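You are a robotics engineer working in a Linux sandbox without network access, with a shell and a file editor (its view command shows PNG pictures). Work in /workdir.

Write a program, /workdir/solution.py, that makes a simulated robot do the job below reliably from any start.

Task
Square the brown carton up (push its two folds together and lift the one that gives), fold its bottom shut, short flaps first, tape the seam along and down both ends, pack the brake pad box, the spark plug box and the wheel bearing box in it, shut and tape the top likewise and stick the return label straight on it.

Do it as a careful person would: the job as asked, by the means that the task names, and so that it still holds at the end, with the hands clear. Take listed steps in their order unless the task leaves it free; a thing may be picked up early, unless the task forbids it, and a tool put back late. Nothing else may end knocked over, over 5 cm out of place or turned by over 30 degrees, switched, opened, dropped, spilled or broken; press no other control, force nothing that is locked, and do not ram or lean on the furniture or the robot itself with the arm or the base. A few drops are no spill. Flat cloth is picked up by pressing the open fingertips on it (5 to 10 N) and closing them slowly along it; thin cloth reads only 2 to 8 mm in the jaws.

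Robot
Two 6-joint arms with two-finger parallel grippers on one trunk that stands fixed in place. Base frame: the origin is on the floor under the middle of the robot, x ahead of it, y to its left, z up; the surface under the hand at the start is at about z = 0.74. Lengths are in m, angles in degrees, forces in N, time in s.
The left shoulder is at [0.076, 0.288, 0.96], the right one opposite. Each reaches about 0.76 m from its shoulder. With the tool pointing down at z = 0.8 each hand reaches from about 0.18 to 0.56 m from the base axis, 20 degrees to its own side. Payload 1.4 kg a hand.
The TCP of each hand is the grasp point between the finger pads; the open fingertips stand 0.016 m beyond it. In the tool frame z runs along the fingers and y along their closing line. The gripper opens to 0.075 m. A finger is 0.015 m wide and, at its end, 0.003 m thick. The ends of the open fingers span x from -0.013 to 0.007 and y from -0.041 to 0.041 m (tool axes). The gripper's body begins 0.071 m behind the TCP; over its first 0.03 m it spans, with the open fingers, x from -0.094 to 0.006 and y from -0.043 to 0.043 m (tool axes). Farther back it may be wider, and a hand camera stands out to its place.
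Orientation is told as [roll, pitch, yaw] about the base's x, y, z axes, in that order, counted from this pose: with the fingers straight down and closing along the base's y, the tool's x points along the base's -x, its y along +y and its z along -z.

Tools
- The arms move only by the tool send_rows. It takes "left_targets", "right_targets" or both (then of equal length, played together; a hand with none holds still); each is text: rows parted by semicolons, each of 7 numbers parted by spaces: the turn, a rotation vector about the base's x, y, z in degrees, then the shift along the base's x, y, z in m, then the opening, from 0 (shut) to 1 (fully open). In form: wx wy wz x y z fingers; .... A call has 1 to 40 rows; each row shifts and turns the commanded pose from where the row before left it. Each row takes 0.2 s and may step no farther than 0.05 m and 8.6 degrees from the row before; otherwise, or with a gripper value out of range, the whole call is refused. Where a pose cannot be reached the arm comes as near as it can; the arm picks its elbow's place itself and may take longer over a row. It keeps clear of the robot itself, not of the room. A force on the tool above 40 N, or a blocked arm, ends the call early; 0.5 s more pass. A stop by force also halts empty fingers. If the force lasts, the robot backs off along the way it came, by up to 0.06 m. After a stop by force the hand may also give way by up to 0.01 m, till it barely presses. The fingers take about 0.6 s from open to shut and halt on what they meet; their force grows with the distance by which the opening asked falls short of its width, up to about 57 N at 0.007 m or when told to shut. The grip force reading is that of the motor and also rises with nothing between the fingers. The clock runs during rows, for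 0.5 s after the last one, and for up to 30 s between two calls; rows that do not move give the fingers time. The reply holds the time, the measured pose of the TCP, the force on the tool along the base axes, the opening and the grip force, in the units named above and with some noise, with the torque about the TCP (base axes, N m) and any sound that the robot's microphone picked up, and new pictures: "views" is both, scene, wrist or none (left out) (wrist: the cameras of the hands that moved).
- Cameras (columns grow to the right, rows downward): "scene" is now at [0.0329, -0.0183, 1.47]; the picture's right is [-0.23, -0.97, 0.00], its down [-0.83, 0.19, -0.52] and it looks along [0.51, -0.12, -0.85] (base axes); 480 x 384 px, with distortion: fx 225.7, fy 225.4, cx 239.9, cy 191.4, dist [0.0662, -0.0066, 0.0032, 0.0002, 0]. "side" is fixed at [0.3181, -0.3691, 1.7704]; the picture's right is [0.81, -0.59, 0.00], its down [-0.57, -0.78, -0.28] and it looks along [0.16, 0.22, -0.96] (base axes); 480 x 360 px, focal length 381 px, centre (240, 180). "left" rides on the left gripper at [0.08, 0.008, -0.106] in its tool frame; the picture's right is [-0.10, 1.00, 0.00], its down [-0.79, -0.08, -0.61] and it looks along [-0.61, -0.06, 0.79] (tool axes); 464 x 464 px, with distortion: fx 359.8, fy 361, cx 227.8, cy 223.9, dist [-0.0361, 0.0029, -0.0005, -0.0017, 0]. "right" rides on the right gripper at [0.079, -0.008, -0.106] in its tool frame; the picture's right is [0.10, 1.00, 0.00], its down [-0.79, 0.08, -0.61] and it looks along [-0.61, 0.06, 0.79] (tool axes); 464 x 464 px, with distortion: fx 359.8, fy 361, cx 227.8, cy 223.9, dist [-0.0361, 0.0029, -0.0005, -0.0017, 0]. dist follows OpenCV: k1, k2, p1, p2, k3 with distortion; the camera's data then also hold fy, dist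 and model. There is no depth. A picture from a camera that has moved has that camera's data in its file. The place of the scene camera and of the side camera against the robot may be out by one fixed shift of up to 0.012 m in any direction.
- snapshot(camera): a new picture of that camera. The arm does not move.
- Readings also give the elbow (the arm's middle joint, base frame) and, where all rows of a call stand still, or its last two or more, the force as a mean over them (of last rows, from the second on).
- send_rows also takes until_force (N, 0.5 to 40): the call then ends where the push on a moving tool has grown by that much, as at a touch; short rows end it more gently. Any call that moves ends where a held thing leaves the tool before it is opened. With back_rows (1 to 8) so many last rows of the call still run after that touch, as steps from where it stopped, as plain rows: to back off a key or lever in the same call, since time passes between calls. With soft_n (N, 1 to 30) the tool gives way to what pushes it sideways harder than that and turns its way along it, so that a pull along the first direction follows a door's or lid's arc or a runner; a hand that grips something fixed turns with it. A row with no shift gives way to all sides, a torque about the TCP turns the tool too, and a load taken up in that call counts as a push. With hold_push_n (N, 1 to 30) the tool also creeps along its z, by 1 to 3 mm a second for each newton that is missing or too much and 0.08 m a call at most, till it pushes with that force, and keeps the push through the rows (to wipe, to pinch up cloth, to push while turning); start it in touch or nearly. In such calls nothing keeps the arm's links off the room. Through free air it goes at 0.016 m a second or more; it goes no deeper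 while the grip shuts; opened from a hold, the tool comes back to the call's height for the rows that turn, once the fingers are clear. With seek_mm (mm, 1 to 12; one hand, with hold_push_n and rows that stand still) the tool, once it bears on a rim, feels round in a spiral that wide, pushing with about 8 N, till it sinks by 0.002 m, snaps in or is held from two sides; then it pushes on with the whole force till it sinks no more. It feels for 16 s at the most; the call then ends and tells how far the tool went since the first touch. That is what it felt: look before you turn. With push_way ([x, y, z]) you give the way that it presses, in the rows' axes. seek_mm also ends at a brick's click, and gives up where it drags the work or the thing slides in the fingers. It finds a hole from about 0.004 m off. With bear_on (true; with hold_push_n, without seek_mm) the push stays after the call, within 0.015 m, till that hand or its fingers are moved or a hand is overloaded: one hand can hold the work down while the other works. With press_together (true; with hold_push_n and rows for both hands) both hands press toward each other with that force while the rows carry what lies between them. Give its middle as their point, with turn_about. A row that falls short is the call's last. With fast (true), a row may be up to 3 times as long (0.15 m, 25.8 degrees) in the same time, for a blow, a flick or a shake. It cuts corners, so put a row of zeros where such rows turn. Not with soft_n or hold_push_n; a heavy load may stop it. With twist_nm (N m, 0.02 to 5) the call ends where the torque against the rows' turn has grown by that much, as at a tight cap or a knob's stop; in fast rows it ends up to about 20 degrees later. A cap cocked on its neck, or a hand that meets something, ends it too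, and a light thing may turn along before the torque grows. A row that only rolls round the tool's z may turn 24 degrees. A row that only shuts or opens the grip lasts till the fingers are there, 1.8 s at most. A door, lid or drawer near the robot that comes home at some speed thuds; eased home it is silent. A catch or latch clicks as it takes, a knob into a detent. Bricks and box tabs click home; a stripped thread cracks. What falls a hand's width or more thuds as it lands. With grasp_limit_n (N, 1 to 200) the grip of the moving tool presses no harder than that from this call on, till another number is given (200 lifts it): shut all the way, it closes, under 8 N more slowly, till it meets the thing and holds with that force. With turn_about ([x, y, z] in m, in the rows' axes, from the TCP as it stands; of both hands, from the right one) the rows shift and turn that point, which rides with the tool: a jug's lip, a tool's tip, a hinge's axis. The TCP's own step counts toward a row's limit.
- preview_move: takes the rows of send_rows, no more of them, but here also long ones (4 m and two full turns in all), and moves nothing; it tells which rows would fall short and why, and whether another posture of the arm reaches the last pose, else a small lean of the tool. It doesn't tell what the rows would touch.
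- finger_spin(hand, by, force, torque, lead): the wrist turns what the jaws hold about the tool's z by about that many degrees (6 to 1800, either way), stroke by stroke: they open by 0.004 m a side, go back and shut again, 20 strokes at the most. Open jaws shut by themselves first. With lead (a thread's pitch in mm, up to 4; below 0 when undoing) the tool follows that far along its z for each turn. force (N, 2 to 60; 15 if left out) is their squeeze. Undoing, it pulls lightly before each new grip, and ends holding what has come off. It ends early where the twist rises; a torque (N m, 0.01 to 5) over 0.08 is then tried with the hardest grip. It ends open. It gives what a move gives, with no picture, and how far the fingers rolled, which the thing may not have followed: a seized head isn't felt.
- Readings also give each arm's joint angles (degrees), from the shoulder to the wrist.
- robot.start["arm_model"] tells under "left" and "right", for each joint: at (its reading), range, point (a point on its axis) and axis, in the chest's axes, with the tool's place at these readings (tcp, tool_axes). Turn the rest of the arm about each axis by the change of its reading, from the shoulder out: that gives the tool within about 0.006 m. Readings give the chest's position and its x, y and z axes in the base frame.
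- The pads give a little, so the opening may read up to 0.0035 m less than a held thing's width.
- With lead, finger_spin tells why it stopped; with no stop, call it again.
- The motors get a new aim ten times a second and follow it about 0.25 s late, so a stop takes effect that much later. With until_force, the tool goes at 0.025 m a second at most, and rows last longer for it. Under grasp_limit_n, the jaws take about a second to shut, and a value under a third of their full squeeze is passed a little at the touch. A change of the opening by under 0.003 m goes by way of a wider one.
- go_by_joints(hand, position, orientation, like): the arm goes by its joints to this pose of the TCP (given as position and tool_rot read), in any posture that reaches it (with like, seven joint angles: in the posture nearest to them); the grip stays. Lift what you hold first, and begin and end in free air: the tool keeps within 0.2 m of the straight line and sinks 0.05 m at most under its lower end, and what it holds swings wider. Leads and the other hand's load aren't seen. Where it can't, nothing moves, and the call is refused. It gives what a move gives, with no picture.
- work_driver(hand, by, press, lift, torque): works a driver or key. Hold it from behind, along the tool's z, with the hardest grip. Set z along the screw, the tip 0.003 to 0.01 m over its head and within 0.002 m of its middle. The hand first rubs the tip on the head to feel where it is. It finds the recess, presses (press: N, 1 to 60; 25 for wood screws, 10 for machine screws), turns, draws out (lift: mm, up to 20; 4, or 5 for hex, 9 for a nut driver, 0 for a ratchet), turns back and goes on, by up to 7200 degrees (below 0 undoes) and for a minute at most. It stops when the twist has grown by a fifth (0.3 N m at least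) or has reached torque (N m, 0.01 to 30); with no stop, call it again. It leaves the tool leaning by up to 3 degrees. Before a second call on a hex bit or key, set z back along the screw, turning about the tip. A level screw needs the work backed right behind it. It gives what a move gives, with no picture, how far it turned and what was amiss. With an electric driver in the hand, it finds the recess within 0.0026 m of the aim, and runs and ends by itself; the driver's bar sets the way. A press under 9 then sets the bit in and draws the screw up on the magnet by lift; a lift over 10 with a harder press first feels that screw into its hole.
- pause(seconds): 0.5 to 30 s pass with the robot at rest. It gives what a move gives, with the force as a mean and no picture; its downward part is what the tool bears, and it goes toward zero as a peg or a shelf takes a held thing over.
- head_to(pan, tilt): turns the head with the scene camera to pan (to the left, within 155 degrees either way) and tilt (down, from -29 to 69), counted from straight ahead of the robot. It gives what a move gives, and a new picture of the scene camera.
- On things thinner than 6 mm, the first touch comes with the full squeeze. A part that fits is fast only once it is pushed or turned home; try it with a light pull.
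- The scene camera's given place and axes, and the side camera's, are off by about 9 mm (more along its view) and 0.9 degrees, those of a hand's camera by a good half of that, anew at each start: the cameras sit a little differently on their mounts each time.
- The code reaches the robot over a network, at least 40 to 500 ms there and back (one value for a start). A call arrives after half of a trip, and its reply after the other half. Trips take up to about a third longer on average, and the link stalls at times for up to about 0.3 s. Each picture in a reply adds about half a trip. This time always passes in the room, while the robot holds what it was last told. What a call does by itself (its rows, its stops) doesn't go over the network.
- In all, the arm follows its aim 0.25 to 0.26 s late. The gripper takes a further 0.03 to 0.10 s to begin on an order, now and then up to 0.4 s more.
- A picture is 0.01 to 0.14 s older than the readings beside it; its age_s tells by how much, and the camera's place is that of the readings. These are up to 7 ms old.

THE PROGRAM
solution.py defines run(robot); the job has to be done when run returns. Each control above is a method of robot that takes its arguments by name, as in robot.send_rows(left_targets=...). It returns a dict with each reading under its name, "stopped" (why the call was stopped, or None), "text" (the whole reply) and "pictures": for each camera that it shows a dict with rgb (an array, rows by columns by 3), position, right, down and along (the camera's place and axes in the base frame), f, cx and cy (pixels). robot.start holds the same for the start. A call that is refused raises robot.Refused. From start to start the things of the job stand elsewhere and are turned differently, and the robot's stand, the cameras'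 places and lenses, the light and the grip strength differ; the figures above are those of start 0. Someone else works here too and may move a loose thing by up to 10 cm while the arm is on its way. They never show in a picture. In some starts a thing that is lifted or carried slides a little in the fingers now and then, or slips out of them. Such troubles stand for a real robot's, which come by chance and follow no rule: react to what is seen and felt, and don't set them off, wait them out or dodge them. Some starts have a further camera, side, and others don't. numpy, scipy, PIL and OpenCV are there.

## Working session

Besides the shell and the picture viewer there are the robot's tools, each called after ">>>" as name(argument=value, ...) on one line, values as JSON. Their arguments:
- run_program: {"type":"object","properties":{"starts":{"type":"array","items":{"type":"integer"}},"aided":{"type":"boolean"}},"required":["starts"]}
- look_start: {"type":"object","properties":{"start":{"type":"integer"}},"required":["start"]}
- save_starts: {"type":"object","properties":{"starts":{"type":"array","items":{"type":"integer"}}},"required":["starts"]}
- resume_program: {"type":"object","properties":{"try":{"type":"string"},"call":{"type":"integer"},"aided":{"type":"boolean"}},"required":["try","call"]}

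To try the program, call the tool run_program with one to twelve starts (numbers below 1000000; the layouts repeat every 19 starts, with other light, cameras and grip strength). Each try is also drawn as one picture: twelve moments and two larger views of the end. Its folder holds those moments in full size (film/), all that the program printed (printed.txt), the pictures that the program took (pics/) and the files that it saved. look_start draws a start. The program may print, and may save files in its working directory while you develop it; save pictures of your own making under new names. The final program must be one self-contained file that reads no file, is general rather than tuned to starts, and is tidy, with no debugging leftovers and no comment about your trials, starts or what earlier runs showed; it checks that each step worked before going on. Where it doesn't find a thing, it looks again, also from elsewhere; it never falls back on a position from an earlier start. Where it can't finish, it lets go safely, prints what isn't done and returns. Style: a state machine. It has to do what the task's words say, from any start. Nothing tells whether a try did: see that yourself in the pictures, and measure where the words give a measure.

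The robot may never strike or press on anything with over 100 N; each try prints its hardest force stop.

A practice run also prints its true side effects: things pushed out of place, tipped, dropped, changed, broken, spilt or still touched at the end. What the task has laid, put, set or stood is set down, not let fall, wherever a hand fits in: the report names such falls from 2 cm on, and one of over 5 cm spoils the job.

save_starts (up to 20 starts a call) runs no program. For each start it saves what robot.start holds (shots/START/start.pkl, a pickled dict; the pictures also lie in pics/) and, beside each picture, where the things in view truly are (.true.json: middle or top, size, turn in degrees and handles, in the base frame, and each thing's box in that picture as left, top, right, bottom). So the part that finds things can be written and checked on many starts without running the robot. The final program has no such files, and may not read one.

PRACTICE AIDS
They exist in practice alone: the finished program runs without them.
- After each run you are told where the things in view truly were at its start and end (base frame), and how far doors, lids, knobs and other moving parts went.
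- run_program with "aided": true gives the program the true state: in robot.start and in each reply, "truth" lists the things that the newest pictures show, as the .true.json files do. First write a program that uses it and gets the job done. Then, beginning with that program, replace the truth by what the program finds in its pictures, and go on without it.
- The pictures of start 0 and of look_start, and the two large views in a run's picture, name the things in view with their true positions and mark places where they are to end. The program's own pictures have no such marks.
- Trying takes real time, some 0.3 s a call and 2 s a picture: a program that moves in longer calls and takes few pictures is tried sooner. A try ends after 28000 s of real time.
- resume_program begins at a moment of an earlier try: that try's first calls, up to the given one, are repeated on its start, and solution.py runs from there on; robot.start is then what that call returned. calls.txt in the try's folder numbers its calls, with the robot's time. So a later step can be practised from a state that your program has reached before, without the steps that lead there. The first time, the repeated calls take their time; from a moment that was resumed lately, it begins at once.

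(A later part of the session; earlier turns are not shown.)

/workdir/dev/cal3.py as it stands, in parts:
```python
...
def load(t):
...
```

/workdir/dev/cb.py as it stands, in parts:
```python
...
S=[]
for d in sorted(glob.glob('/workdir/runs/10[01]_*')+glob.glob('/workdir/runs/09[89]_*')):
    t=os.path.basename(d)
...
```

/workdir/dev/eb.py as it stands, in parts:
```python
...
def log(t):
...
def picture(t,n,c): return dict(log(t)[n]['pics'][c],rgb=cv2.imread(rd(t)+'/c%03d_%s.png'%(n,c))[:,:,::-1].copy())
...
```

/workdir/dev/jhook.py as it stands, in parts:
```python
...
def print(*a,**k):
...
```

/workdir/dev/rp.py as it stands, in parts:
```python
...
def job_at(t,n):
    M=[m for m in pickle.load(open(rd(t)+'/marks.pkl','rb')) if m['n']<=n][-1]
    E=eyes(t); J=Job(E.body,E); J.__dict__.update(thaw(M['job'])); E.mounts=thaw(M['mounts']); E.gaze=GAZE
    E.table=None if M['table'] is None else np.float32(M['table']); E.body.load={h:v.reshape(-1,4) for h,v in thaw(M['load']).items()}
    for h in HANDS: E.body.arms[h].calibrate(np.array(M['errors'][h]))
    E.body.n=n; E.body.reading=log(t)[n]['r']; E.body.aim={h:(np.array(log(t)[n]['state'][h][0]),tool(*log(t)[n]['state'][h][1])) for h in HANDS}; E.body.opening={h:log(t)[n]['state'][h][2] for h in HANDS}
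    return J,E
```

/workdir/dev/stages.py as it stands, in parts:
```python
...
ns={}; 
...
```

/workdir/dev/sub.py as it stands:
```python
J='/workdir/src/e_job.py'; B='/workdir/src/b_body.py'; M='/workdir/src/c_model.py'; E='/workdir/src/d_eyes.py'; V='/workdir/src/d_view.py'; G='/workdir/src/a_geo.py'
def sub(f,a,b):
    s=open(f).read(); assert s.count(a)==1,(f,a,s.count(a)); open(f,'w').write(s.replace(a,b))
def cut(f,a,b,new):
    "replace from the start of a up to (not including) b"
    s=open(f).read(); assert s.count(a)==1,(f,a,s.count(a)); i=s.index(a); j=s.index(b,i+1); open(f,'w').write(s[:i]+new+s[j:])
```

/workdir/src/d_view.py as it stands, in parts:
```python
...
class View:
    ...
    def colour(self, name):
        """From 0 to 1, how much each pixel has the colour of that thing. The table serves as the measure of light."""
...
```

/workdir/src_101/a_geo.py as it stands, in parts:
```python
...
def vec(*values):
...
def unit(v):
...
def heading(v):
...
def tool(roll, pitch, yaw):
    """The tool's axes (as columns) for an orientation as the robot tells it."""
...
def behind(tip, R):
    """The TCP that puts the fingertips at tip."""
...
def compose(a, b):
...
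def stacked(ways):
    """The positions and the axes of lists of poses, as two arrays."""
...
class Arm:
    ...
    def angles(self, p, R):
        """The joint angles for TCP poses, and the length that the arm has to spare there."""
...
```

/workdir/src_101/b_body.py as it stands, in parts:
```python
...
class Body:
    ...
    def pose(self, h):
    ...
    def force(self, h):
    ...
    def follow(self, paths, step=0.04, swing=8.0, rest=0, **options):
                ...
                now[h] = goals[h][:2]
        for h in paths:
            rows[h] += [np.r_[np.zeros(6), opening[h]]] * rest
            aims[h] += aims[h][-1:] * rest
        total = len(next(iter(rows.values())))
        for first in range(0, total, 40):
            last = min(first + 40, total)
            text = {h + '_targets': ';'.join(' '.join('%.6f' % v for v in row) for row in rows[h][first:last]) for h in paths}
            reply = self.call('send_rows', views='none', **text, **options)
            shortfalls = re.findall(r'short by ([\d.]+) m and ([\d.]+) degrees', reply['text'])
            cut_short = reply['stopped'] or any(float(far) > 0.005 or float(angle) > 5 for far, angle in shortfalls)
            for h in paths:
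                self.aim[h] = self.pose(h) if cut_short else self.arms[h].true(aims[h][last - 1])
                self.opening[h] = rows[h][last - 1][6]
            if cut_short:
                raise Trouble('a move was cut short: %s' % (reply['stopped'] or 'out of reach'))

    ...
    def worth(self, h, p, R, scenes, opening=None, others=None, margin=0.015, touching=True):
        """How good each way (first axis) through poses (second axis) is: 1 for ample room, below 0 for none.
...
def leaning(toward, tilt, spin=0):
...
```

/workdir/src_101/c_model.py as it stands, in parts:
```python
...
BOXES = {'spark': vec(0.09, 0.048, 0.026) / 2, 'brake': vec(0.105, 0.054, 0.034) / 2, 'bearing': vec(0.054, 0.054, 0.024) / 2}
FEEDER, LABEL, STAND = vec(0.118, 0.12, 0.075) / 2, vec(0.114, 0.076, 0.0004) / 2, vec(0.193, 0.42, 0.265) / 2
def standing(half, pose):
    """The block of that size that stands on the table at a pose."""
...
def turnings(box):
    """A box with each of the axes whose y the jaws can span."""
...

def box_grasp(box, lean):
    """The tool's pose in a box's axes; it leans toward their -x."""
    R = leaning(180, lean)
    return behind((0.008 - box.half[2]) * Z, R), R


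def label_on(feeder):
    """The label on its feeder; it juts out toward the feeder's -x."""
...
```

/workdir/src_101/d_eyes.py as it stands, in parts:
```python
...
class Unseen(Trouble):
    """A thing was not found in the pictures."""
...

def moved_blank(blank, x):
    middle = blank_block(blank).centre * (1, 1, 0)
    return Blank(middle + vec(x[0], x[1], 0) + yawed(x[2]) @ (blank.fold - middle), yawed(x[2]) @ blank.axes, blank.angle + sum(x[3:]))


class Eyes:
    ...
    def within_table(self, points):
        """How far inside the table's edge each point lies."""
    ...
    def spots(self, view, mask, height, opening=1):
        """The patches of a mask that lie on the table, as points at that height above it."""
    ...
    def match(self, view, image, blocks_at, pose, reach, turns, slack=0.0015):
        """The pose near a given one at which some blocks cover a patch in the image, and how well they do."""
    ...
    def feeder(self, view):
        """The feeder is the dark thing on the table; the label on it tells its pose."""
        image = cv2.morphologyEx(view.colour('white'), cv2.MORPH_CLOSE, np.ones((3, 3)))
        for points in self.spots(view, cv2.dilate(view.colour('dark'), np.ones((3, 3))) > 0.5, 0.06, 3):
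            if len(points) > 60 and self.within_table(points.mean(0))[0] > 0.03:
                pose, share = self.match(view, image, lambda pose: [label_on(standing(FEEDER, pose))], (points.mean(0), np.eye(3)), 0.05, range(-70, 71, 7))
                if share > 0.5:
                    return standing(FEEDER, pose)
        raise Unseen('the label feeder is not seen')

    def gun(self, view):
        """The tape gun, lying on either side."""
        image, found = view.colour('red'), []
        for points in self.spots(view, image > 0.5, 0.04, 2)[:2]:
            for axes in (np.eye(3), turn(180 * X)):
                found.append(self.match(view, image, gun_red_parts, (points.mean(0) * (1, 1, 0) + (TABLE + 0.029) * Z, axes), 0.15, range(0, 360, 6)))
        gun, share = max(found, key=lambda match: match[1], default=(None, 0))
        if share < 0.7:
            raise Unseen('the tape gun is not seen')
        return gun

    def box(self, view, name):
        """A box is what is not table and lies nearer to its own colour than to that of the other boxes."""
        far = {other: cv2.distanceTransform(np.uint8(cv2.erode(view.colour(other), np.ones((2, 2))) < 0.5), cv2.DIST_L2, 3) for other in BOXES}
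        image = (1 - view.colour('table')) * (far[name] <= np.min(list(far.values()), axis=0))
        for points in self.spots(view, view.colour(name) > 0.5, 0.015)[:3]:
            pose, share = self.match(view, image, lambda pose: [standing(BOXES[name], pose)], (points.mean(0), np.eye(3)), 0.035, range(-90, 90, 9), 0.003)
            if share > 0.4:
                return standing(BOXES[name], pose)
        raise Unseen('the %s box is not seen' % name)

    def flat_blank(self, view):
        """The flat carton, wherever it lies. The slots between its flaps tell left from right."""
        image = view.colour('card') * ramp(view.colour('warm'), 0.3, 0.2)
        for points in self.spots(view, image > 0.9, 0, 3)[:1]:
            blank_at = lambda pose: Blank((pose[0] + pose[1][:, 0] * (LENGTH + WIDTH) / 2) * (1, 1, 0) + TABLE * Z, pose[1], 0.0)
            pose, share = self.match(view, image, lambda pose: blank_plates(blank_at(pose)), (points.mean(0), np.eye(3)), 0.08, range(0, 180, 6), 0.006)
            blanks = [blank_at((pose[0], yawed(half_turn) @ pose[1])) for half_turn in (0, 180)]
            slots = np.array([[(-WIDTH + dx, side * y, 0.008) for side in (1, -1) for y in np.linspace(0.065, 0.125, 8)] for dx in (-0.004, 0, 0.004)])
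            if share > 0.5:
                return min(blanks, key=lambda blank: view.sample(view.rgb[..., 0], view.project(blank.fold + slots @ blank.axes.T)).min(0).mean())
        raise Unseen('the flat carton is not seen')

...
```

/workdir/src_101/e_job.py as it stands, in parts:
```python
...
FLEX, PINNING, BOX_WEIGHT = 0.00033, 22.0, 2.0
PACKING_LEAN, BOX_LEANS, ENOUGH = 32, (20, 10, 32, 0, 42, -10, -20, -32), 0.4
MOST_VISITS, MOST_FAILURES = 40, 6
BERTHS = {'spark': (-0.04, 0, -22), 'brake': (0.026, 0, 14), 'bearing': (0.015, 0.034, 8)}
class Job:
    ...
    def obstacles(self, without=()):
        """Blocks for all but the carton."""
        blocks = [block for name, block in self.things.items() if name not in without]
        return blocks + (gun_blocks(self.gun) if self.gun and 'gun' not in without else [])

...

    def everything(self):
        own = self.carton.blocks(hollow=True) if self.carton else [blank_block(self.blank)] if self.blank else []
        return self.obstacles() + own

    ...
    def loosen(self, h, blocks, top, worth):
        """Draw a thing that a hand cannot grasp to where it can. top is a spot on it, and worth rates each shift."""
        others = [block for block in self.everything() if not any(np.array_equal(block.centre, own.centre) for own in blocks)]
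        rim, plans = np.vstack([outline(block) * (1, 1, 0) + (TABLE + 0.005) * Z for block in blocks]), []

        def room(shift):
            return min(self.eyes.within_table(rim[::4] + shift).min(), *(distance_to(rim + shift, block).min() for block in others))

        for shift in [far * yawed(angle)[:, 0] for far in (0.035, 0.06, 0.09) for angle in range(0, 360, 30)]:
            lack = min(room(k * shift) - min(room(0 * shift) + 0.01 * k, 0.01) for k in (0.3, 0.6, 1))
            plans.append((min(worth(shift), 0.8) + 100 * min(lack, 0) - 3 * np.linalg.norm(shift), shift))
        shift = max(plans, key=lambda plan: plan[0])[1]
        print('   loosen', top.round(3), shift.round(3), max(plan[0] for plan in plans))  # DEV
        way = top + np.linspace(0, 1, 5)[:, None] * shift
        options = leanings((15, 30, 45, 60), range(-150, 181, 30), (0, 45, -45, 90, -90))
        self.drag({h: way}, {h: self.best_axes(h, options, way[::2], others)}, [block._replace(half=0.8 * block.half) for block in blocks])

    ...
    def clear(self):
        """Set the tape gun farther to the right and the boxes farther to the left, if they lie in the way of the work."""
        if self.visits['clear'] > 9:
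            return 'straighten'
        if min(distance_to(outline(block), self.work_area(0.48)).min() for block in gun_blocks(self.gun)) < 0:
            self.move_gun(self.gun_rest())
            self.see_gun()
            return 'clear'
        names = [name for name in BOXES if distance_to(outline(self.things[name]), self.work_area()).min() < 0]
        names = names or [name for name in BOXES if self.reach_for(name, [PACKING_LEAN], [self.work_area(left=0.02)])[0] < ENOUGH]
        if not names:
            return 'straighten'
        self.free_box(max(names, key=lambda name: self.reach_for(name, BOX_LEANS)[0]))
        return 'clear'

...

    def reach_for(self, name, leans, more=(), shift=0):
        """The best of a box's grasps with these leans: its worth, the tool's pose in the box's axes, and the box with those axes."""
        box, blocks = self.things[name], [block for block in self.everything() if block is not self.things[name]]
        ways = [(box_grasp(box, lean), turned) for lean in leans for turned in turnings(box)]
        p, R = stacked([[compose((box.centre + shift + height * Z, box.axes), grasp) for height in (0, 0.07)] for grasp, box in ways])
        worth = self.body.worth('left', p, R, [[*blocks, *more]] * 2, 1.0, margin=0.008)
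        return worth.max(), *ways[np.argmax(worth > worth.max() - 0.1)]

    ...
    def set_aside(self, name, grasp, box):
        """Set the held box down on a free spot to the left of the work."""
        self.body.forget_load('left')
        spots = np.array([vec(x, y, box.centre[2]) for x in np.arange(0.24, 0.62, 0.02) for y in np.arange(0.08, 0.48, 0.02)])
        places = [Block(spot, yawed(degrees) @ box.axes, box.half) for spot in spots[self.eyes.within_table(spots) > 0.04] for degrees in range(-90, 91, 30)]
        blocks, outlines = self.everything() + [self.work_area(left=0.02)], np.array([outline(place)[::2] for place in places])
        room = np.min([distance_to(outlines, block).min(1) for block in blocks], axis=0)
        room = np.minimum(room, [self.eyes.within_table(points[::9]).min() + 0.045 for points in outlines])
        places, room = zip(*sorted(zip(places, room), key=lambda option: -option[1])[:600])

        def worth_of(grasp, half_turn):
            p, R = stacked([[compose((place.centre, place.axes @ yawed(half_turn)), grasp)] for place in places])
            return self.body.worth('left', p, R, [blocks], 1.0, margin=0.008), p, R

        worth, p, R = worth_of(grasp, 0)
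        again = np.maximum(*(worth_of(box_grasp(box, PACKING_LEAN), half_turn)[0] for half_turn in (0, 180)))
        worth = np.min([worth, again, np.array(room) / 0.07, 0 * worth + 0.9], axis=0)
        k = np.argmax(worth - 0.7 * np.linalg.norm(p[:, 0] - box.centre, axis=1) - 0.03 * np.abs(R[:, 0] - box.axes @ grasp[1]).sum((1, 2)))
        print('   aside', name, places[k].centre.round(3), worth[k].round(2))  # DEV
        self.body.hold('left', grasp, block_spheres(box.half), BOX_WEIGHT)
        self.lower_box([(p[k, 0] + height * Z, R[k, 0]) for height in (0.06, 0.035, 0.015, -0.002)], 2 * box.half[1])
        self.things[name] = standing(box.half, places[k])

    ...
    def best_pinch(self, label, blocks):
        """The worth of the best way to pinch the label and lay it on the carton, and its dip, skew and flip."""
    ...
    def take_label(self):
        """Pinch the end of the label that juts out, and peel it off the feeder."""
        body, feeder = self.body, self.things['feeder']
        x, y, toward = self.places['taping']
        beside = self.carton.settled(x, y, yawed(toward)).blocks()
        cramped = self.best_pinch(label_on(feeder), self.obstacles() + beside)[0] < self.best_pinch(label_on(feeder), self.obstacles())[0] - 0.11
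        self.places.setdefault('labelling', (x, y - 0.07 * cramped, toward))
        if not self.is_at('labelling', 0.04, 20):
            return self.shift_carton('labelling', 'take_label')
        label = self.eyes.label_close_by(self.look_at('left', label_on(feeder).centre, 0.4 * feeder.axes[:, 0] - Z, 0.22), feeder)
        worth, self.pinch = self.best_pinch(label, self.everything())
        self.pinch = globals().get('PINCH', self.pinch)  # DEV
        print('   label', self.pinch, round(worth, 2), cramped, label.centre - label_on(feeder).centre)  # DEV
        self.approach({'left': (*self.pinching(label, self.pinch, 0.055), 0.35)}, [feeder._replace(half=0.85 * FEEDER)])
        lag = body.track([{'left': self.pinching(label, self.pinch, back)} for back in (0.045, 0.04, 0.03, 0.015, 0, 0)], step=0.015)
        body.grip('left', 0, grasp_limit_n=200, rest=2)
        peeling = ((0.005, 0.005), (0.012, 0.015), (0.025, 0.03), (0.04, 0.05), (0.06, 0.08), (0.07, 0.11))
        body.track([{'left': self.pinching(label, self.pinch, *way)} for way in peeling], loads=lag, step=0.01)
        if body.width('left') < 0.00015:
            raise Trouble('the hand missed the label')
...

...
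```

View /workdir/v/a.png

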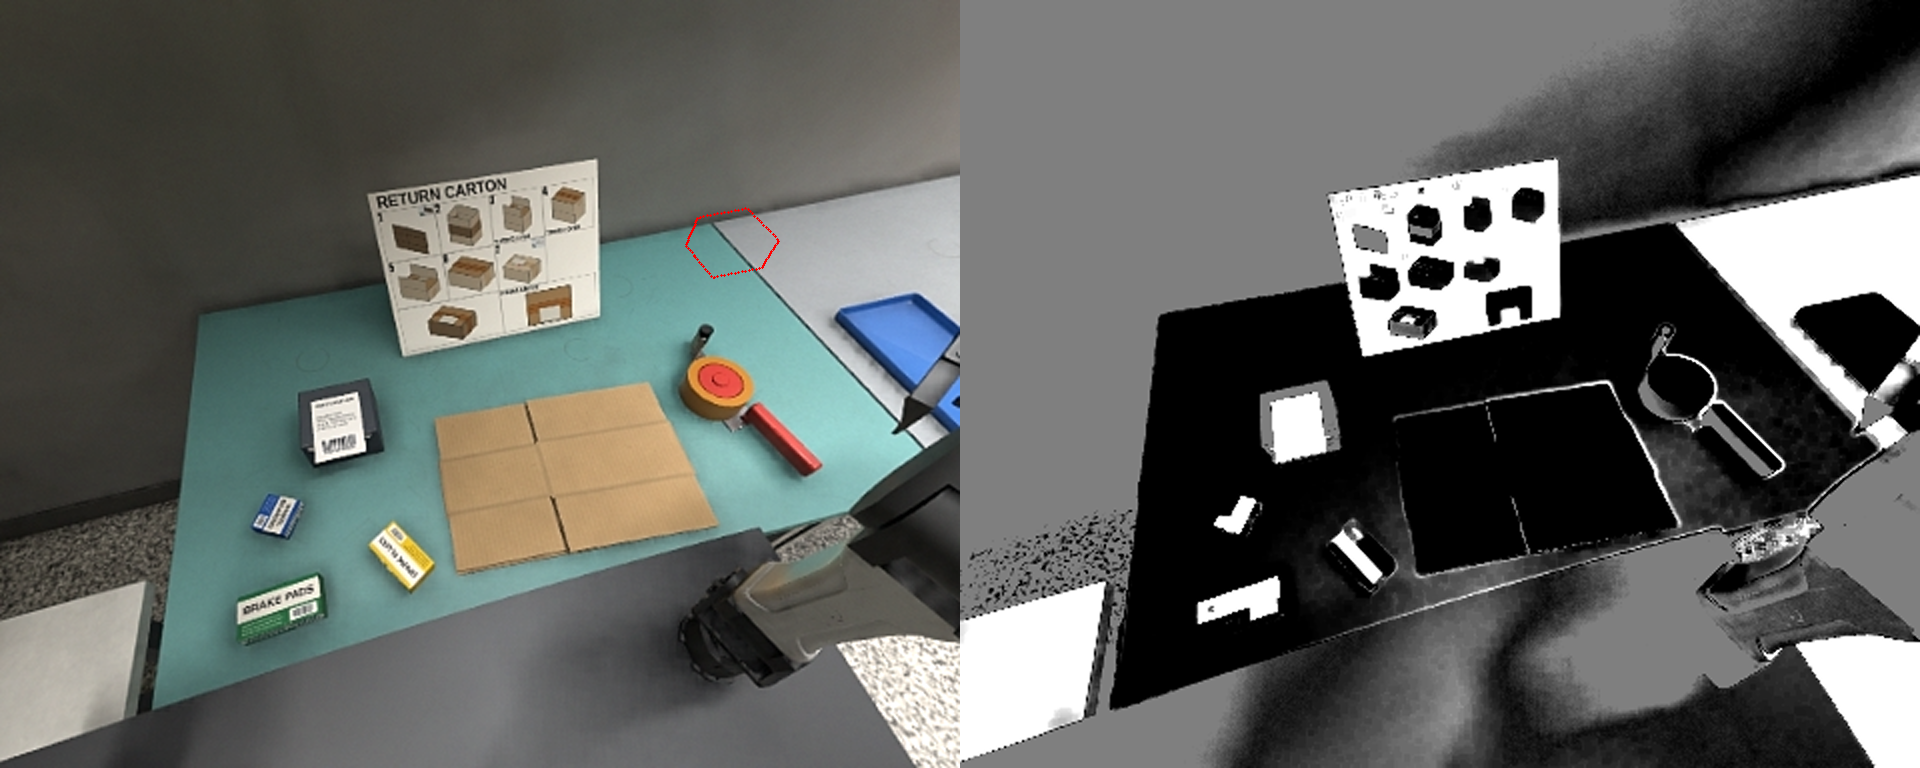

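```bash
cd /workdir; cat > /tmp/p.py <<'E'
exec(open('/workdir/dev/sub.py').read())
cut(E,'''        image = cv2.morphologyEx(view.colour('white'), cv2.MORPH_CLOSE, np.ones((3, 3)))
        for points in self.spots(view, cv2.dilate''','\n    def gun(self','''        image, found = cv2.morphologyEx(view.colour('white'), cv2.MORPH_CLOSE, np.ones((3, 3))), []
        for points in self.spots(view, cv2.dilate(view.colour('dark'), np.ones((3, 3))) > 0.5, 0.06, 3):
            if len(points) > 60 and self.within_table(points.mean(0))[0] > 0.03:
                found.append(self.match(view, image, lambda pose: [label_on(standing(FEEDER, pose))], (points.mean(0), np.eye(3)), 0.05, range(-70, 71, 7)))
        return standing(FEEDER, best_match(found, 0.65, 'label feeder'))
''')
cut(E,'''        gun, share = max(found, key=lambda match: match[1], default=(None, 0))''','\n    def box(self','''        return best_match(found, 0.7, 'tape gun')
''')
cut(E,'''        for points in self.spots(view, view.colour(name) > 0.5, 0.015)[:3]:''','\n    def flat_blank','''        found = [self.match(view, image, lambda pose: [standing(BOXES[name], pose)], (points.mean(0), np.eye(3)), 0.035, range(-90, 90, 9), 0.003)
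                 for points in self.spots(view, view.colour(name) > 0.5, 0.015)[:3]]
        return standing(BOXES[name], best_match(found, 0.4, name + ' box'))
''')
sub(E,'def moved_blank(','''def best_match(matches, least, name):
    """The best of some findings, each given with the share of its outline that fits the picture."""
    thing, share = max(matches, key=lambda match: match[1], default=(None, 0))
    if share < least:
        raise Unseen('the %s is not seen' % name)
    return thing


def moved_blank(''')
sub(J,'''        return blocks + (gun_blocks''','''        blocks += [label_on(self.things['feeder'])] if 'feeder' in self.things and 'label' not in without else []
        return blocks + (gun_blocks''')
sub(J,'''    def everything(self):''','''    def everything(self, without=()):''')
sub(J,'return self.obstacles() + own','return self.obstacles(without) + own')
sub(J,"box, blocks = self.things[name], [block for block in self.everything() if block is not self.things[name]]","box, blocks = self.things[name], self.everything([name])")
sub(J,"cramped = self.best_pinch(label_on(feeder), self.obstacles() + beside)[0] < self.best_pinch(label_on(feeder), self.obstacles())[0] - 0.11",
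 "cramped = self.best_pinch(label_on(feeder), others + beside)[0] < self.best_pinch(label_on(feeder), others)[0] - 0.11")
sub(J,"body, feeder = self.body, self.things['feeder']\n        x, y","body, feeder, others = self.body, self.things['feeder'], self.obstacles(['label'])\n        x, y")
sub(J,"self.best_pinch(label, self.everything())","self.best_pinch(label, self.everything(['label']))")
sub(M,'''def box_grasp(box, lean):
    """The tool's pose in a box's axes; it leans toward their -x."""
    R = leaning(180, lean)
    return behind((0.008 - box.half[2]) * Z, R), R''','''def box_grasp(box, lean, station=0.0):
    """The tool's pose in a box's axes; it leans toward their -x. station is a share of the way from the middle to the end."""
    R = leaning(180, lean)
    return behind(vec(station * box.half[0], 0, 0.008 - box.half[2]), R), R''')
E
python3 /tmp/p.py; cat > /tmp/t.py <<'E'
exec(open('/workdir/dev/rp.py').read())
for t,n,name in (('101_start23',44,'spark'),('101_start23',77,'brake'),('101_start35',44,'bearing'),('101_start37',44,'brake')):
    J,E=job_at(t,n); box=J.things[name]; print(t,name,box.centre,heading(box.axes[:,0]))
    for st in (0,.5,-.5):
      for k,tb in enumerate(turnings(box)):
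        p,R=stacked([[compose((tb.centre+h*Z,tb.axes),box_grasp(tb,l,st)) for h in (0,.07)] for l in sorted(BOX_LEANS)])
        print(st,k,J.body.worth('left',p,R,[J.everything([name])]*2,1.0,margin=.008).round(1))
E
python3 /tmp/t.py
```

```text
101_start23 spark [0.2429 0.035  0.753 ] 8.884756065628197
0 0 [-7.8 -6.4 -4.8 -2.8 -0.5 -5.2 -6.1 -6.9]
0 1 [ -2.1  -1.6  -0.8  -1.1  -3.3  -5.8  -9.3 -11.7]
0.5 0 [-5.3 -3.6 -2.  -0.  -5.  -5.6 -6.4 -7.1]
0.5 1 [ -0.1   0.8   0.5  -1.1  -3.3  -5.8  -9.3 -12.5]
-0.5 0 [-10.6  -8.4  -6.3  -4.8  -3.1  -4.9  -5.8  -6.6]
-0.5 1 [-3.8 -3.3 -2.6 -0.9 -3.3 -5.8 -7.8 -8.9]
101_start23 brake [0.249  0.1638 0.757 ] -14.710956314026859
0 0 [ -7.2  -7.7  -8.2  -8.6  -9.   -9.4  -9.8 -10. ]
0 1 [-5.  -2.2 -0.9 -1.1 -3.3 -5.8 -9.3 -4.9]
0.5 0 [ -7.9  -8.3  -8.6  -8.9  -9.2  -9.5  -9.9 -10.1]
0.5 1 [-2.7 -1.9  0.1 -1.1 -3.3 -5.8 -9.3 -5.3]
-0.5 0 [-6.1 -7.  -7.7 -8.2 -8.7 -9.2 -9.6 -9.9]
-0.5 1 [-5.2 -2.9 -1.8 -0.9 -2.1 -4.3 -6.3 -7.3]
101_start35 bearing [0.3   0.26  0.752] -74.26812873657637
0 0 [-0.2 -0.9 -1.3 -1.3 -1.3 -5.  -6.  -6.9]
0 1 [-3.7 -3.5 -2.3 -1.5 -1.3 -1.3 -1.  -0.8]
0 2 [ -7.   -7.5  -8.   -8.5  -8.9  -9.3  -9.8 -10.1]
0 3 [-5.8 -4.5 -2.7 -1.7 -0.5 -1.  -3.  -4. ]
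0.5 0 [-0.9 -1.6 -1.6 -1.3 -1.3 -5.3 -6.2 -7. ]
0.5 1 [-3.9 -3.5 -2.6 -1.3 -1.1 -0.9 -1.  -0.8]
0.5 2 [ -7.4  -7.8  -8.2  -8.6  -9.   -9.4  -9.8 -10.2]
0.5 3 [-5.8 -4.5 -2.6 -1.3 -0.5 -2.6 -4.6 -5.7]
-0.5 0 [ 1.  -0.2 -0.8 -1.  -1.3 -1.5 -5.8 -6.7]
-0.5 1 [-3.1 -3.3 -2.3 -2.  -1.6 -1.5 -1.4 -1. ]
-0.5 2 [ -6.5  -7.2  -7.7  -8.3  -8.8  -9.2  -9.7 -10.1]
-0.5 3 [-5.8 -5.2 -4.4 -3.3 -2.2 -0.9 -1.3 -2.4]Traceback (most recent call last):
  File "/tmp/t.py", line 3, in <module>
    J,E=job_at(t,n); box=J.things[name]; print(t,name,box.centre,heading(box.axes[:,0]))
                         ~~~~~~~~^^^^^^
KeyError: 'brake'
```

```bash
cd /workdir; cat > /tmp/p.py <<'E'
exec(open('/workdir/dev/sub.py').read())
sub(J,'''    def reach_for(self, name, leans, more=(), shift=0):
        """The best of a box's grasps with these leans: its worth''','''    def reach_for(self, name, grasps, more=(), shift=0):
        """The best of these grasps of a box: its worth''')
sub(J,"ways = [(box_grasp(box, lean), turned) for lean in leans for turned in turnings(box)]","ways = [(box_grasp(turned, *grasp), turned) for grasp in grasps for turned in turnings(box)]")
sub(J,"PACKING_LEAN, BOX_LEANS, ENOUGH = 32, (20, 10, 32, 0, 42, -10, -20, -32), 0.4\nMOST_VISITS, MOST_FAILURES = 40, 6","PACKING_GRASP, BOX_GRASPS = (32, 0), [(lean, station) for station in (0, 0.45, -0.45) for lean in (20, 10, 32, 0, 42, -10, -20, -32)]\nENOUGH, MOST_VISITS, MOST_FAILURES = 0.4, 40, 6")
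s=open(J).read().replace('BOX_LEANS','BOX_GRASPS').replace('[PACKING_LEAN]','[PACKING_GRASP]').replace('box_grasp(box, PACKING_LEAN)','box_grasp(box, *PACKING_GRASP)'); open(J,'w').write(s)
sub(J,"for far in (0.035, 0.06, 0.09)","for far in (0.025, 0.04, 0.06, 0.09)")
sub(J,"plans.append((min(worth(shift), 0.8) + 100","plans.append((np.mean([min(worth(k * shift), 0.8) for k in (0.75, 1, 1.15)]) + 100")
sub(J,"way = top + np.linspace(0, 1, 5)[:, None] * shift","way = top + np.linspace(0, 1, 5)[:, None] * (shift + 0.01 * unit(shift))")
E
python3 /tmp/p.py; for s in 24 37; do echo "=== $s"; sed -n '/## .* square/,$p' runs/101_start$s/dev.txt | cut -c1-260 | head -16; done; python3 dev/mont.py 4 1 $(ls runs/101_start24/*scene.png | tail -4) $(ls runs/101_start37/*scene.png | tail -8 | head -4)
```

```text
=== 24
## 115 square
## 131 stand_up
   pinch ('left', 3, 30, 0.02, 18) 0.82
left [0.17 0.55 1.02] [66. -3. 84. 84. -2. -6.] room 18.0 gap 0.171 52 own 0.171
left [ 0.207  -0.2278  0.9193] [-91.  46.  76.  -2.  58. -54.] room 22.0 gap -0.017 27 own 0.003
Trouble in stand_up: a move was cut short: stopped in row 33 (left hand): the arm was blocked (arm near the other arm); the commanded pose is now the measured one ['travel:421', 'follow:2358', 'follow:311'].
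## 132 recover
   K 138 [ 381 -251] 92 [0 0 0 0] | true [ 391 -247] -88 rw 85 bw 95
## 138 stand_up
   pinch ('left', 3, 30, 0.02, 18) 0.82
left [0.17 0.55 1.02] [66. -3. 84. 84. -2. -6.] room 18.0 gap 0.171 52 own 0.171
left [ 0.207  -0.2278  0.9193] [-91.  46.  76.  -2.  58. -54.] room 22.0 gap -0.017 27 own 0.003
Trouble in stand_up: a move was cut short: out of reach ['carry_by_flap:1550', 'follow:2358', 'follow:311'].
## 145 recover
Trouble in recover: the carton is not seen as it should be ['see_carton:1375', 'seek:1351', 'carton:1287'].
Trouble in recover: the carton is not seen as it should be ['see_carton:1375', 'seek:1351', 'carton:1287'].
=== 37
## 102 square
## 118 stand_up
   pinch ('left', 3, 30, 0.02, 18) 0.82
Trouble in stand_up: a move was cut short: out of reach ['grip:328', 'follow:2358', 'follow:311'].
## 128 recover
   K 134 [415 -85] 92 [ 2  0 -2  3] | true [328 -85] -87 
## 134 stand_up
   pinch ('left', 3, 30, 0.02, 18) 0.82
Trouble in stand_up: the thing that the hands came for has been moved ['stand_up:1711', 'carry_by_flap:1544', 'approach:1382'].
## 136 recover
Trouble in recover: the carton is not seen as it should be ['see_carton:1375', 'seek:1351', 'carton:1287'].
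Trouble in recover: the carton is not seen as it should be ['see_carton:1375', 'seek:1351', 'carton:1287'].
Trouble in recover: the carton is not seen as it should be ['see_carton:1375', 'seek:1351', 'carton:1287'].
(1920, 768)
```

View /workdir/v/a.png

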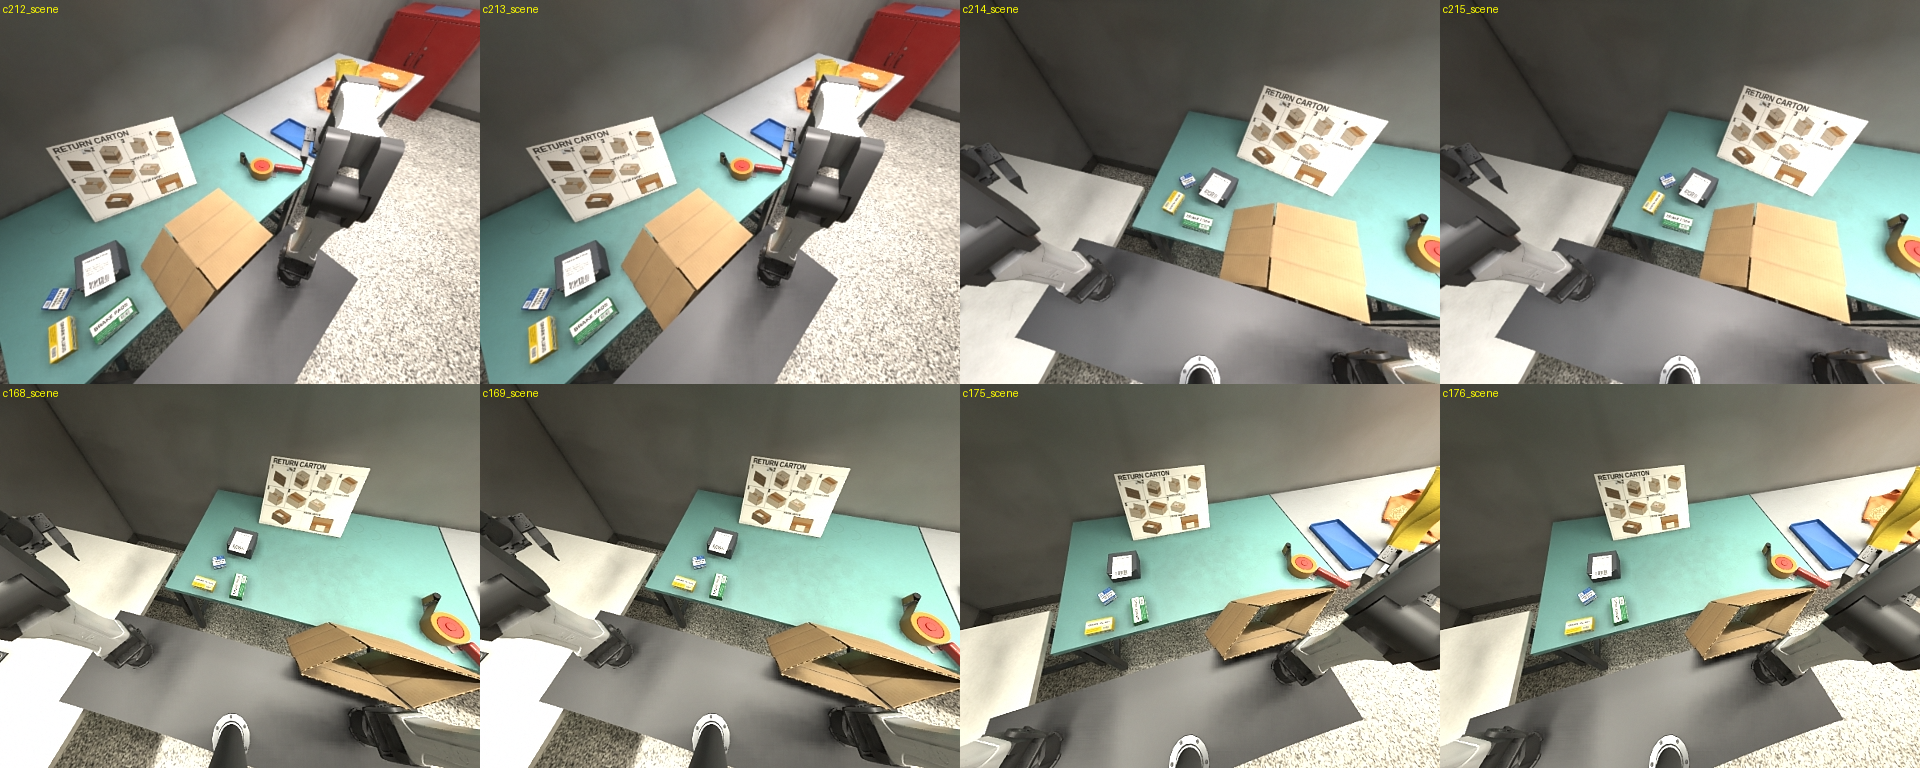

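```bash
cd /workdir; cat > /tmp/t.py <<'E'
exec(open('/workdir/dev/rp.py').read())
import os,re
for d in sorted(glob.glob('/workdir/runs/10[01]_*')):
    t=os.path.basename(d); M=pickle.load(open(d+'/marks.pkl','rb')); k=0
    for n,e in log(t).items():
        x=e['r'].get('text','')
        if e['name']=='send_rows' and 'short by' in x:
            st=[m for m in M if m['n']<n][-1]['state']; i=x.index('short by'); line=x[max(0,x.rfind('\n',0,i)+1):].split('\n')[0]; k+=1
            if k<5: print(t,n,st,line[:260])
E
python3 /tmp/t.py | cut -c1-300
```

```text
100_start5 139 stand_up left hand out of reach, approached as far as the arm can: row 35 (row 35: the arm would meet the other arm; short by 0.009 m and 0.0 degrees)
101_start24 139 stand_up left hand out of reach, approached as far as the arm can: row 35 (row 35: the arm would meet the other arm; short by 0.005 m and 0.0 degrees)
101_start24 145 stand_up left hand out of reach, approached as far as the arm can: row 15 (row 15: the arm can't take that pose from this posture; short by 0.006 m and 2.0 degrees)
101_start27 215 recover right hand out of reach, approached as far as the arm can: row 26 (row 26: joint 4 at its end (1 is at the shoulder); short by 0.032 m and 7.0 degrees)
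101_start27 340 turn_over right hand out of reach, approached as far as the arm can: row 3 (row 3: the arm would meet the robot's body; short by 0.009 m and 2.0 degrees)
101_start27 343 recover right hand out of reach, approached as far as the arm can: row 1 (row 1: the arm would meet the robot's body; short by 0.009 m and 0.0 degrees)
101_start27 345 recover right hand out of reach, approached as far as the arm can: row 1 (row 1: the arm would meet the robot's body; short by 0.009 m and 0.0 degrees)
101_start37 128 stand_up left hand out of reach, approached as far as the arm can: row 1 (row 1: the arm can't take that pose from this posture; short by 0.0 m and 7.0 degrees)
```

```bash
cd /workdir; cat > /tmp/t.py <<'E'
exec(open('/workdir/dev/rp.py').read())
def show(t,h,ns):
    J,E=job_at(t,ns[0])
    for n in ns:
        e=log(t)[n]; r=e['r']; E.body.reading=r; a=(np.array(e['state'][h][0]),tool(*e['state'][h][1])); arm=E.body.arms[h]
        print(t[-2:],n,e['name'][:4],'read',E.body.pose(h)[0].round(3),np.round(r[h+'_joint angles']).astype(int),'aim',a[0].round(3),np.degrees(arm.angles(*a)[0]).round().astype(int),E.body.force(h).round().astype(int),r[h+'_opening'],(r['stopped'] or '')[:70])
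show('101_start37','left',range(121,131)); print(log('101_start37')[128]['r']['text'][:700]); show('101_start24','left',range(139,147)); show('101_start27','right',range(338,346))
E
python3 /tmp/t.py; sed -n 119,214p src/a_geo.py
```

```text
37 121 send read [ 0.307 -0.154  0.926] [ 81  34   0 110 -35 140 -59] aim [ 0.308 -0.153  0.919] [-78  36  97 -20  48 -63] [-1  0  2] 0.0669 
37 122 send read [ 0.333 -0.148  0.919] [ 77  35   0 110 -39 136 -62] aim [ 0.334 -0.151  0.914] [-75  38  97 -22  45 -66] [0 2 1] 0.0669 
37 123 send read [ 0.352 -0.15   0.922] [ 75  36   0 109 -40 134 -64] aim [ 0.354 -0.153  0.915] [-72  39  95 -23  42 -67] [-2  2  1] 0.0669 
37 124 send read [ 0.354 -0.156  0.931] [ 75  36   0 108 -41 134 -66] aim [ 0.354 -0.153  0.915] [-72  39  95 -23  42 -67] [0 1 2] 0.003 
37 125 send read [ 0.432 -0.125  1.044] [ 51  44   0  33  60  78 -52] aim [ 0.418 -0.114  1.021] [-48  45  22  81 -15 -55] [-1  2 -2] 0.003 
37 126 send read [ 0.428 -0.127  1.025] [ 51  44   0  36  59  76 -52] aim [ 0.418 -0.114  1.015] [-48  44  26  78 -15 -55] [ 3 -3  3] 0.003 
37 127 send read [ 0.424 -0.124  1.026] [ 51  42   0  40  58  76 -52] aim [ 0.41  -0.103  1.008] [-48  43  29  80 -15 -56] [ 2 -4  5] 0.003 
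37 128 send read [ 0.425 -0.124  1.029] [ 51  42   0  40  57  76 -52] aim [ 0.425 -0.124  1.029] [-48  43  26  75 -15 -55] [0 0 0] 0.0677 
37 129 send read [ 0.425 -0.124  1.029] [ 51  42   0  40  57  76 -52] aim [ 0.425 -0.124  1.029] [-48  43  26  75 -15 -55] [0 1 0] 0.0677 
37 130 send read [0.163 0.572 0.995] [-68  -2   0 100  61  87  -9] aim [0.17 0.55 1.02] [66 -3 84 84 -2 -6] [0 2 0] 0.0677 
t: 235.3
left_position: [0.4149, -0.1458, 1.051]
left_tool_rot: [29.4, -32.8, -117.1]
left_ft_force: [-0.3, 0.5, -0.2]
left_mean force: [-1.06, 1.45, -0.61]
left_ft_torque: [0.0, 0.01, 0.03]
left_opening: 0.0677
left_gripper_force: 0.1
left_joint angles: [51.0, 41.8, 0.0, 39.7, 57.3, 76.5, -52.2]
left_elbow: [0.1822, 0.1501, 1.158]
left hand out of reach, approached as far as the arm can: row 1 (row 1: the arm can't take that pose from this posture; short by 0.0 m and 7.0 degrees)
right_position: [0.1644, -0.5524, 1.0199]
right_tool_rot: [-0.1, -14.0, -61.7]
right_ft_force: [0.4, -1.1, 0.4]
right_mean force: [0.41, -0.98, 0.63]
right_ft_torque: [-0.01, -0.03, -0.01]
right_opening: 0.0
right_
24 139 send read [ 0.212 -0.225  1.006] [ 90  36   0  83   0 145 -49] aim [ 0.207 -0.228  0.919] [-91  46  76  -2  58 -54] [-1  4  0] 0.0675 
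24 140 snap read [ 0.212 -0.225  1.006] [ 90  36   0  83   0 145 -49] aim [ 0.207 -0.228  0.919] [-91  46  76  -2  58 -54] [-1  4  0] 0.0675 
24 141 send read [ 0.229 -0.222  1.012] [ 88  36   0  83  -2 145 -51] aim [ 0.222 -0.227  0.919] [-90  46  77  -4  57 -56] [1 2 0] 0.0675 
24 142 send read [ 0.243 -0.211  0.949] [ 87  40   0  94 -18 143 -53] aim [ 0.241 -0.215  0.85 ] [-87  54  83 -20  54 -59] [1 0 1] 0.0675 
24 143 send read [ 0.27  -0.214  0.922] [ 84  44   0  94 -24 140 -56] aim [ 0.263 -0.22   0.824] [-85  59  80 -24  51 -61] [0 1 1] 0.0675 
24 144 send read [ 0.271 -0.219  0.932] [ 84  44   0  94 -27 140 -59] aim [ 0.263 -0.22   0.824] [-85  59  80 -24  51 -61] [0 0 2] 0.0033 
24 145 send read [ 0.341 -0.159  1.137] [ 66  43   0  20  71 104 -44] aim [ 0.341 -0.159  1.137] [-67  44   6  86  16 -49] [-1  1 -3] 0.0029 
24 146 send read [ 0.338 -0.154  1.116] [ 66  40   0  28  69 104 -44] aim [ 0.34  -0.156  1.134] [-67  39  15  81  16 -49] [ 1 -4  1] 0.0029 
27 338 send read [ 0.323 -0.307  0.873] [-33  -9   0 159  -3  31 -31] aim [ 0.323 -0.307  0.872] [-32  -9 145   7  60  31] [ 0 -2 -1] 0.0 
27 339 send read [ 0.323 -0.298  0.874] [-32 -10   0 161  -6  32 -29] aim [ 0.323 -0.299  0.871] [-30 -10 147   4  58  28] [ 1 -1  0] 0.0 
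27 340 send read [ 0.32  -0.286  0.875] [-29 -12   0 162  -8  32 -26] aim [ 0.32  -0.286  0.875] [-27 -11 148   4  59  26] [ 1 -4  0] 0.0 
27 341 send read [ 0.32  -0.286  0.875] [-29 -12   0 162  -8  32 -26] aim [ 0.32  -0.286  0.875] [-27 -11 148   4  59  26] [-1 -5  0] 0.0 
27 342 send read [ 0.318 -0.282  0.875] [-29 -12   0 162  -8  32 -25] aim [ 0.32  -0.286  0.875] [-27 -11 148   4  59  26] [ 0 -1  0] 0.0 
27 343 send read [ 0.318 -0.282  0.875] [-29 -12   0 162  -8  32 -25] aim [ 0.318 -0.282  0.875] [-27 -11 148   4  59  25] [1 0 0] 0.0 
27 344 send read [ 0.318 -0.282  0.875] [-29 -12   0 162  -8  32 -25] aim [ 0.318 -0.282  0.875] [-27 -11 148   4  59  25] [ 0 -1  0] 0.0 
27 345 send read [ 0.318 -0.282  0.875] [-29 -12   0 162  -8  32 -25] aim [ 0.318 -0.282  0.875] [-27 -12 148   4  59  25] [ 1 -1  0] 0.0 

    def __init__(self, model, chest):
        at, span, point, axis = (np.array(model[k], float)[self.JOINTS] for k in ('at', 'range', 'point', 'axis'))
        point, tcp, R = point + chest, np.array(model['tcp']) + chest, np.array(model['tool_axes']).T
        reach = np.linalg.lstsq(np.column_stack([R[:, 2], -axis[4]]), point[4] - point[5], rcond=None)[0][0]
        wrist = point[5] + reach * R[:, 2]
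        self.base = vec(point[0][0], point[0][1], point[1][2])
        self.offset = np.linalg.norm(point[1] - self.base)
        self.links = np.linalg.norm([point[2] - point[1], point[3] - point[2], wrist - point[3]], axis=1)
        self.wrist = R.T @ (wrist - tcp)
        q = self.angles(tcp, R)[0]
        sense = np.sign((self.chain(q)[3] * axis).sum(1))
        self.limits = np.sort(q[:, None] + sense[:, None] * np.radians(span - at[:, None]), axis=1)
        self.errors = np.zeros(6)

    def calibrate(self, errors):
        """Note by how much the joints truly stand beyond their readings."""
        self.limits, self.errors = self.limits + (errors - self.errors)[:, None], errors

    def true(self, pose):
        return self.chain(self.angles(*pose)[0] + self.errors)[:2]

    def told(self, pose):
        return self.chain(self.angles(*pose)[0] - self.errors)[:2]

    def angles(self, p, R):
        """The joint angles for TCP poses, and the length that the arm has to spare there."""
        w = p + R @ self.wrist - self.base
        yaw = np.arctan2(w[..., 1], w[..., 0])
        out = np.stack([np.cos(yaw), np.sin(yaw), 0 * yaw], -1)
        z = R[..., 2]
        swing = np.arcsin(np.clip((z * np.cross(Z, out)).sum(-1), -1, 1))
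        pitch = np.arctan2((z * out).sum(-1), -z[..., 2])
        hinge = -out * np.cos(pitch)[..., None] - Z * np.sin(pitch)[..., None]
        roll = np.arctan2((hinge * R[..., 1]).sum(-1), (hinge * R[..., 0]).sum(-1))
        a, b, c = self.links
        r = np.hypot(w[..., 0], w[..., 1]) - self.offset - c * np.sin(pitch)
        h = w[..., 2] + c * np.cos(pitch)
        far = np.hypot(r, h)
        lean = np.arctan2(r, h) - np.arccos(np.clip((a * a + far * far - b * b) / (2 * a * far), -1, 1))
        elbow = np.pi - np.arccos(np.clip((a * a + b * b - far * far) / (2 * a * b), -1, 1))
        return np.stack([yaw, lean, elbow, np.pi - pitch - lean - elbow, swing, roll], -1), a + b - far

    def room(self, p, R):
        """Degrees left to the nearest joint limit; below zero, the pose is out of reach."""
        q, spare = self.angles(p, R)
        to_limit = np.degrees(np.minimum(q - self.limits[:, 0], self.limits[:, 1] - q)).min(-1)
        return np.minimum(np.minimum(to_limit, spare * 1500), 80 - np.degrees(np.abs(q[..., 4])))

    def eased(self, p, R):
        """The nearest pose that keeps off the limits of the wrist and of the reach; it keeps the place if it can."""
        for _ in range(8):
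            q, spare = self.angles(p, R)
            within = np.clip(q, self.limits[:, 0] + 0.04, self.limits[:, 1] - 0.04)
            if spare < 0.004:
                points = self.chain(q)[2]
                p = p + (0.0045 - spare) * unit(points[1] - points[3])
            elif np.abs(q - within).max() > 0.002:
                R = self.chain(within)[1]
            else:
                break
        return self.chain(within)[:2] if spare >= 0.004 else (p, R)

    def chain(self, q):
        """TCP, tool axes, and a point and the axis of each joint."""
        yaw, lean, elbow, bend, swing, roll = (q[..., i, None] for i in range(6))
        out = np.cos(yaw) * X + np.sin(yaw) * Y
        across = np.cross(Z, out)
        pitch = np.pi - bend - lean - elbow
        shoulder = self.base + self.offset * out
        middle = shoulder + self.links[0] * (np.sin(lean) * out + np.cos(lean) * Z)
        end = middle + self.links[1] * (np.sin(lean + elbow) * out + np.cos(lean + elbow) * Z)
        link = np.sin(pitch) * out - np.cos(pitch) * Z
        wrist = end + self.links[2] * link
        z = np.cos(swing) * link + np.sin(swing) * across
        hinge = -np.cos(pitch) * out - np.sin(pitch) * Z
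        x = np.cos(roll) * hinge - np.sin(roll) * np.cross(z, hinge)
        R = np.stack([x, np.cross(z, x), z], -1)
        points = np.stack([self.base + 0 * out, shoulder, middle, end, wrist, wrist], -2)
        return wrist - R @ self.wrist, R, points, np.stack([Z + 0 * out, across, across, across, -hinge, -z], -2)

    def yielding(self, p, R, loads):
        """The commanded angles under which the soft arm rests at (p, R) while it exerts these (point, force) loads.

        Where the command would lead so far that the arm would count as blocked, only a share of the loads is exerted.
        """
        q = self.angles(p, R)[0]
        _, _, points, axes = self.chain(q)
        give = sum(np.cross(axes, at[..., None, :] - points) @ force for at, force in loads) / self.STIFFNESS
        lead = np.linalg.norm(self.chain(q + give)[0] - p, axis=-1) - 0.0036 * np.linalg.norm(sum(force for _, force in loads))
        share = self.MOST_LEAD / np.maximum(lead, self.MOST_LEAD)
        return q + give * share[..., None], share

    def pushing(self, p, R, loads):
        return self.chain(self.yielding(p, R, loads)[0])[:2]
```

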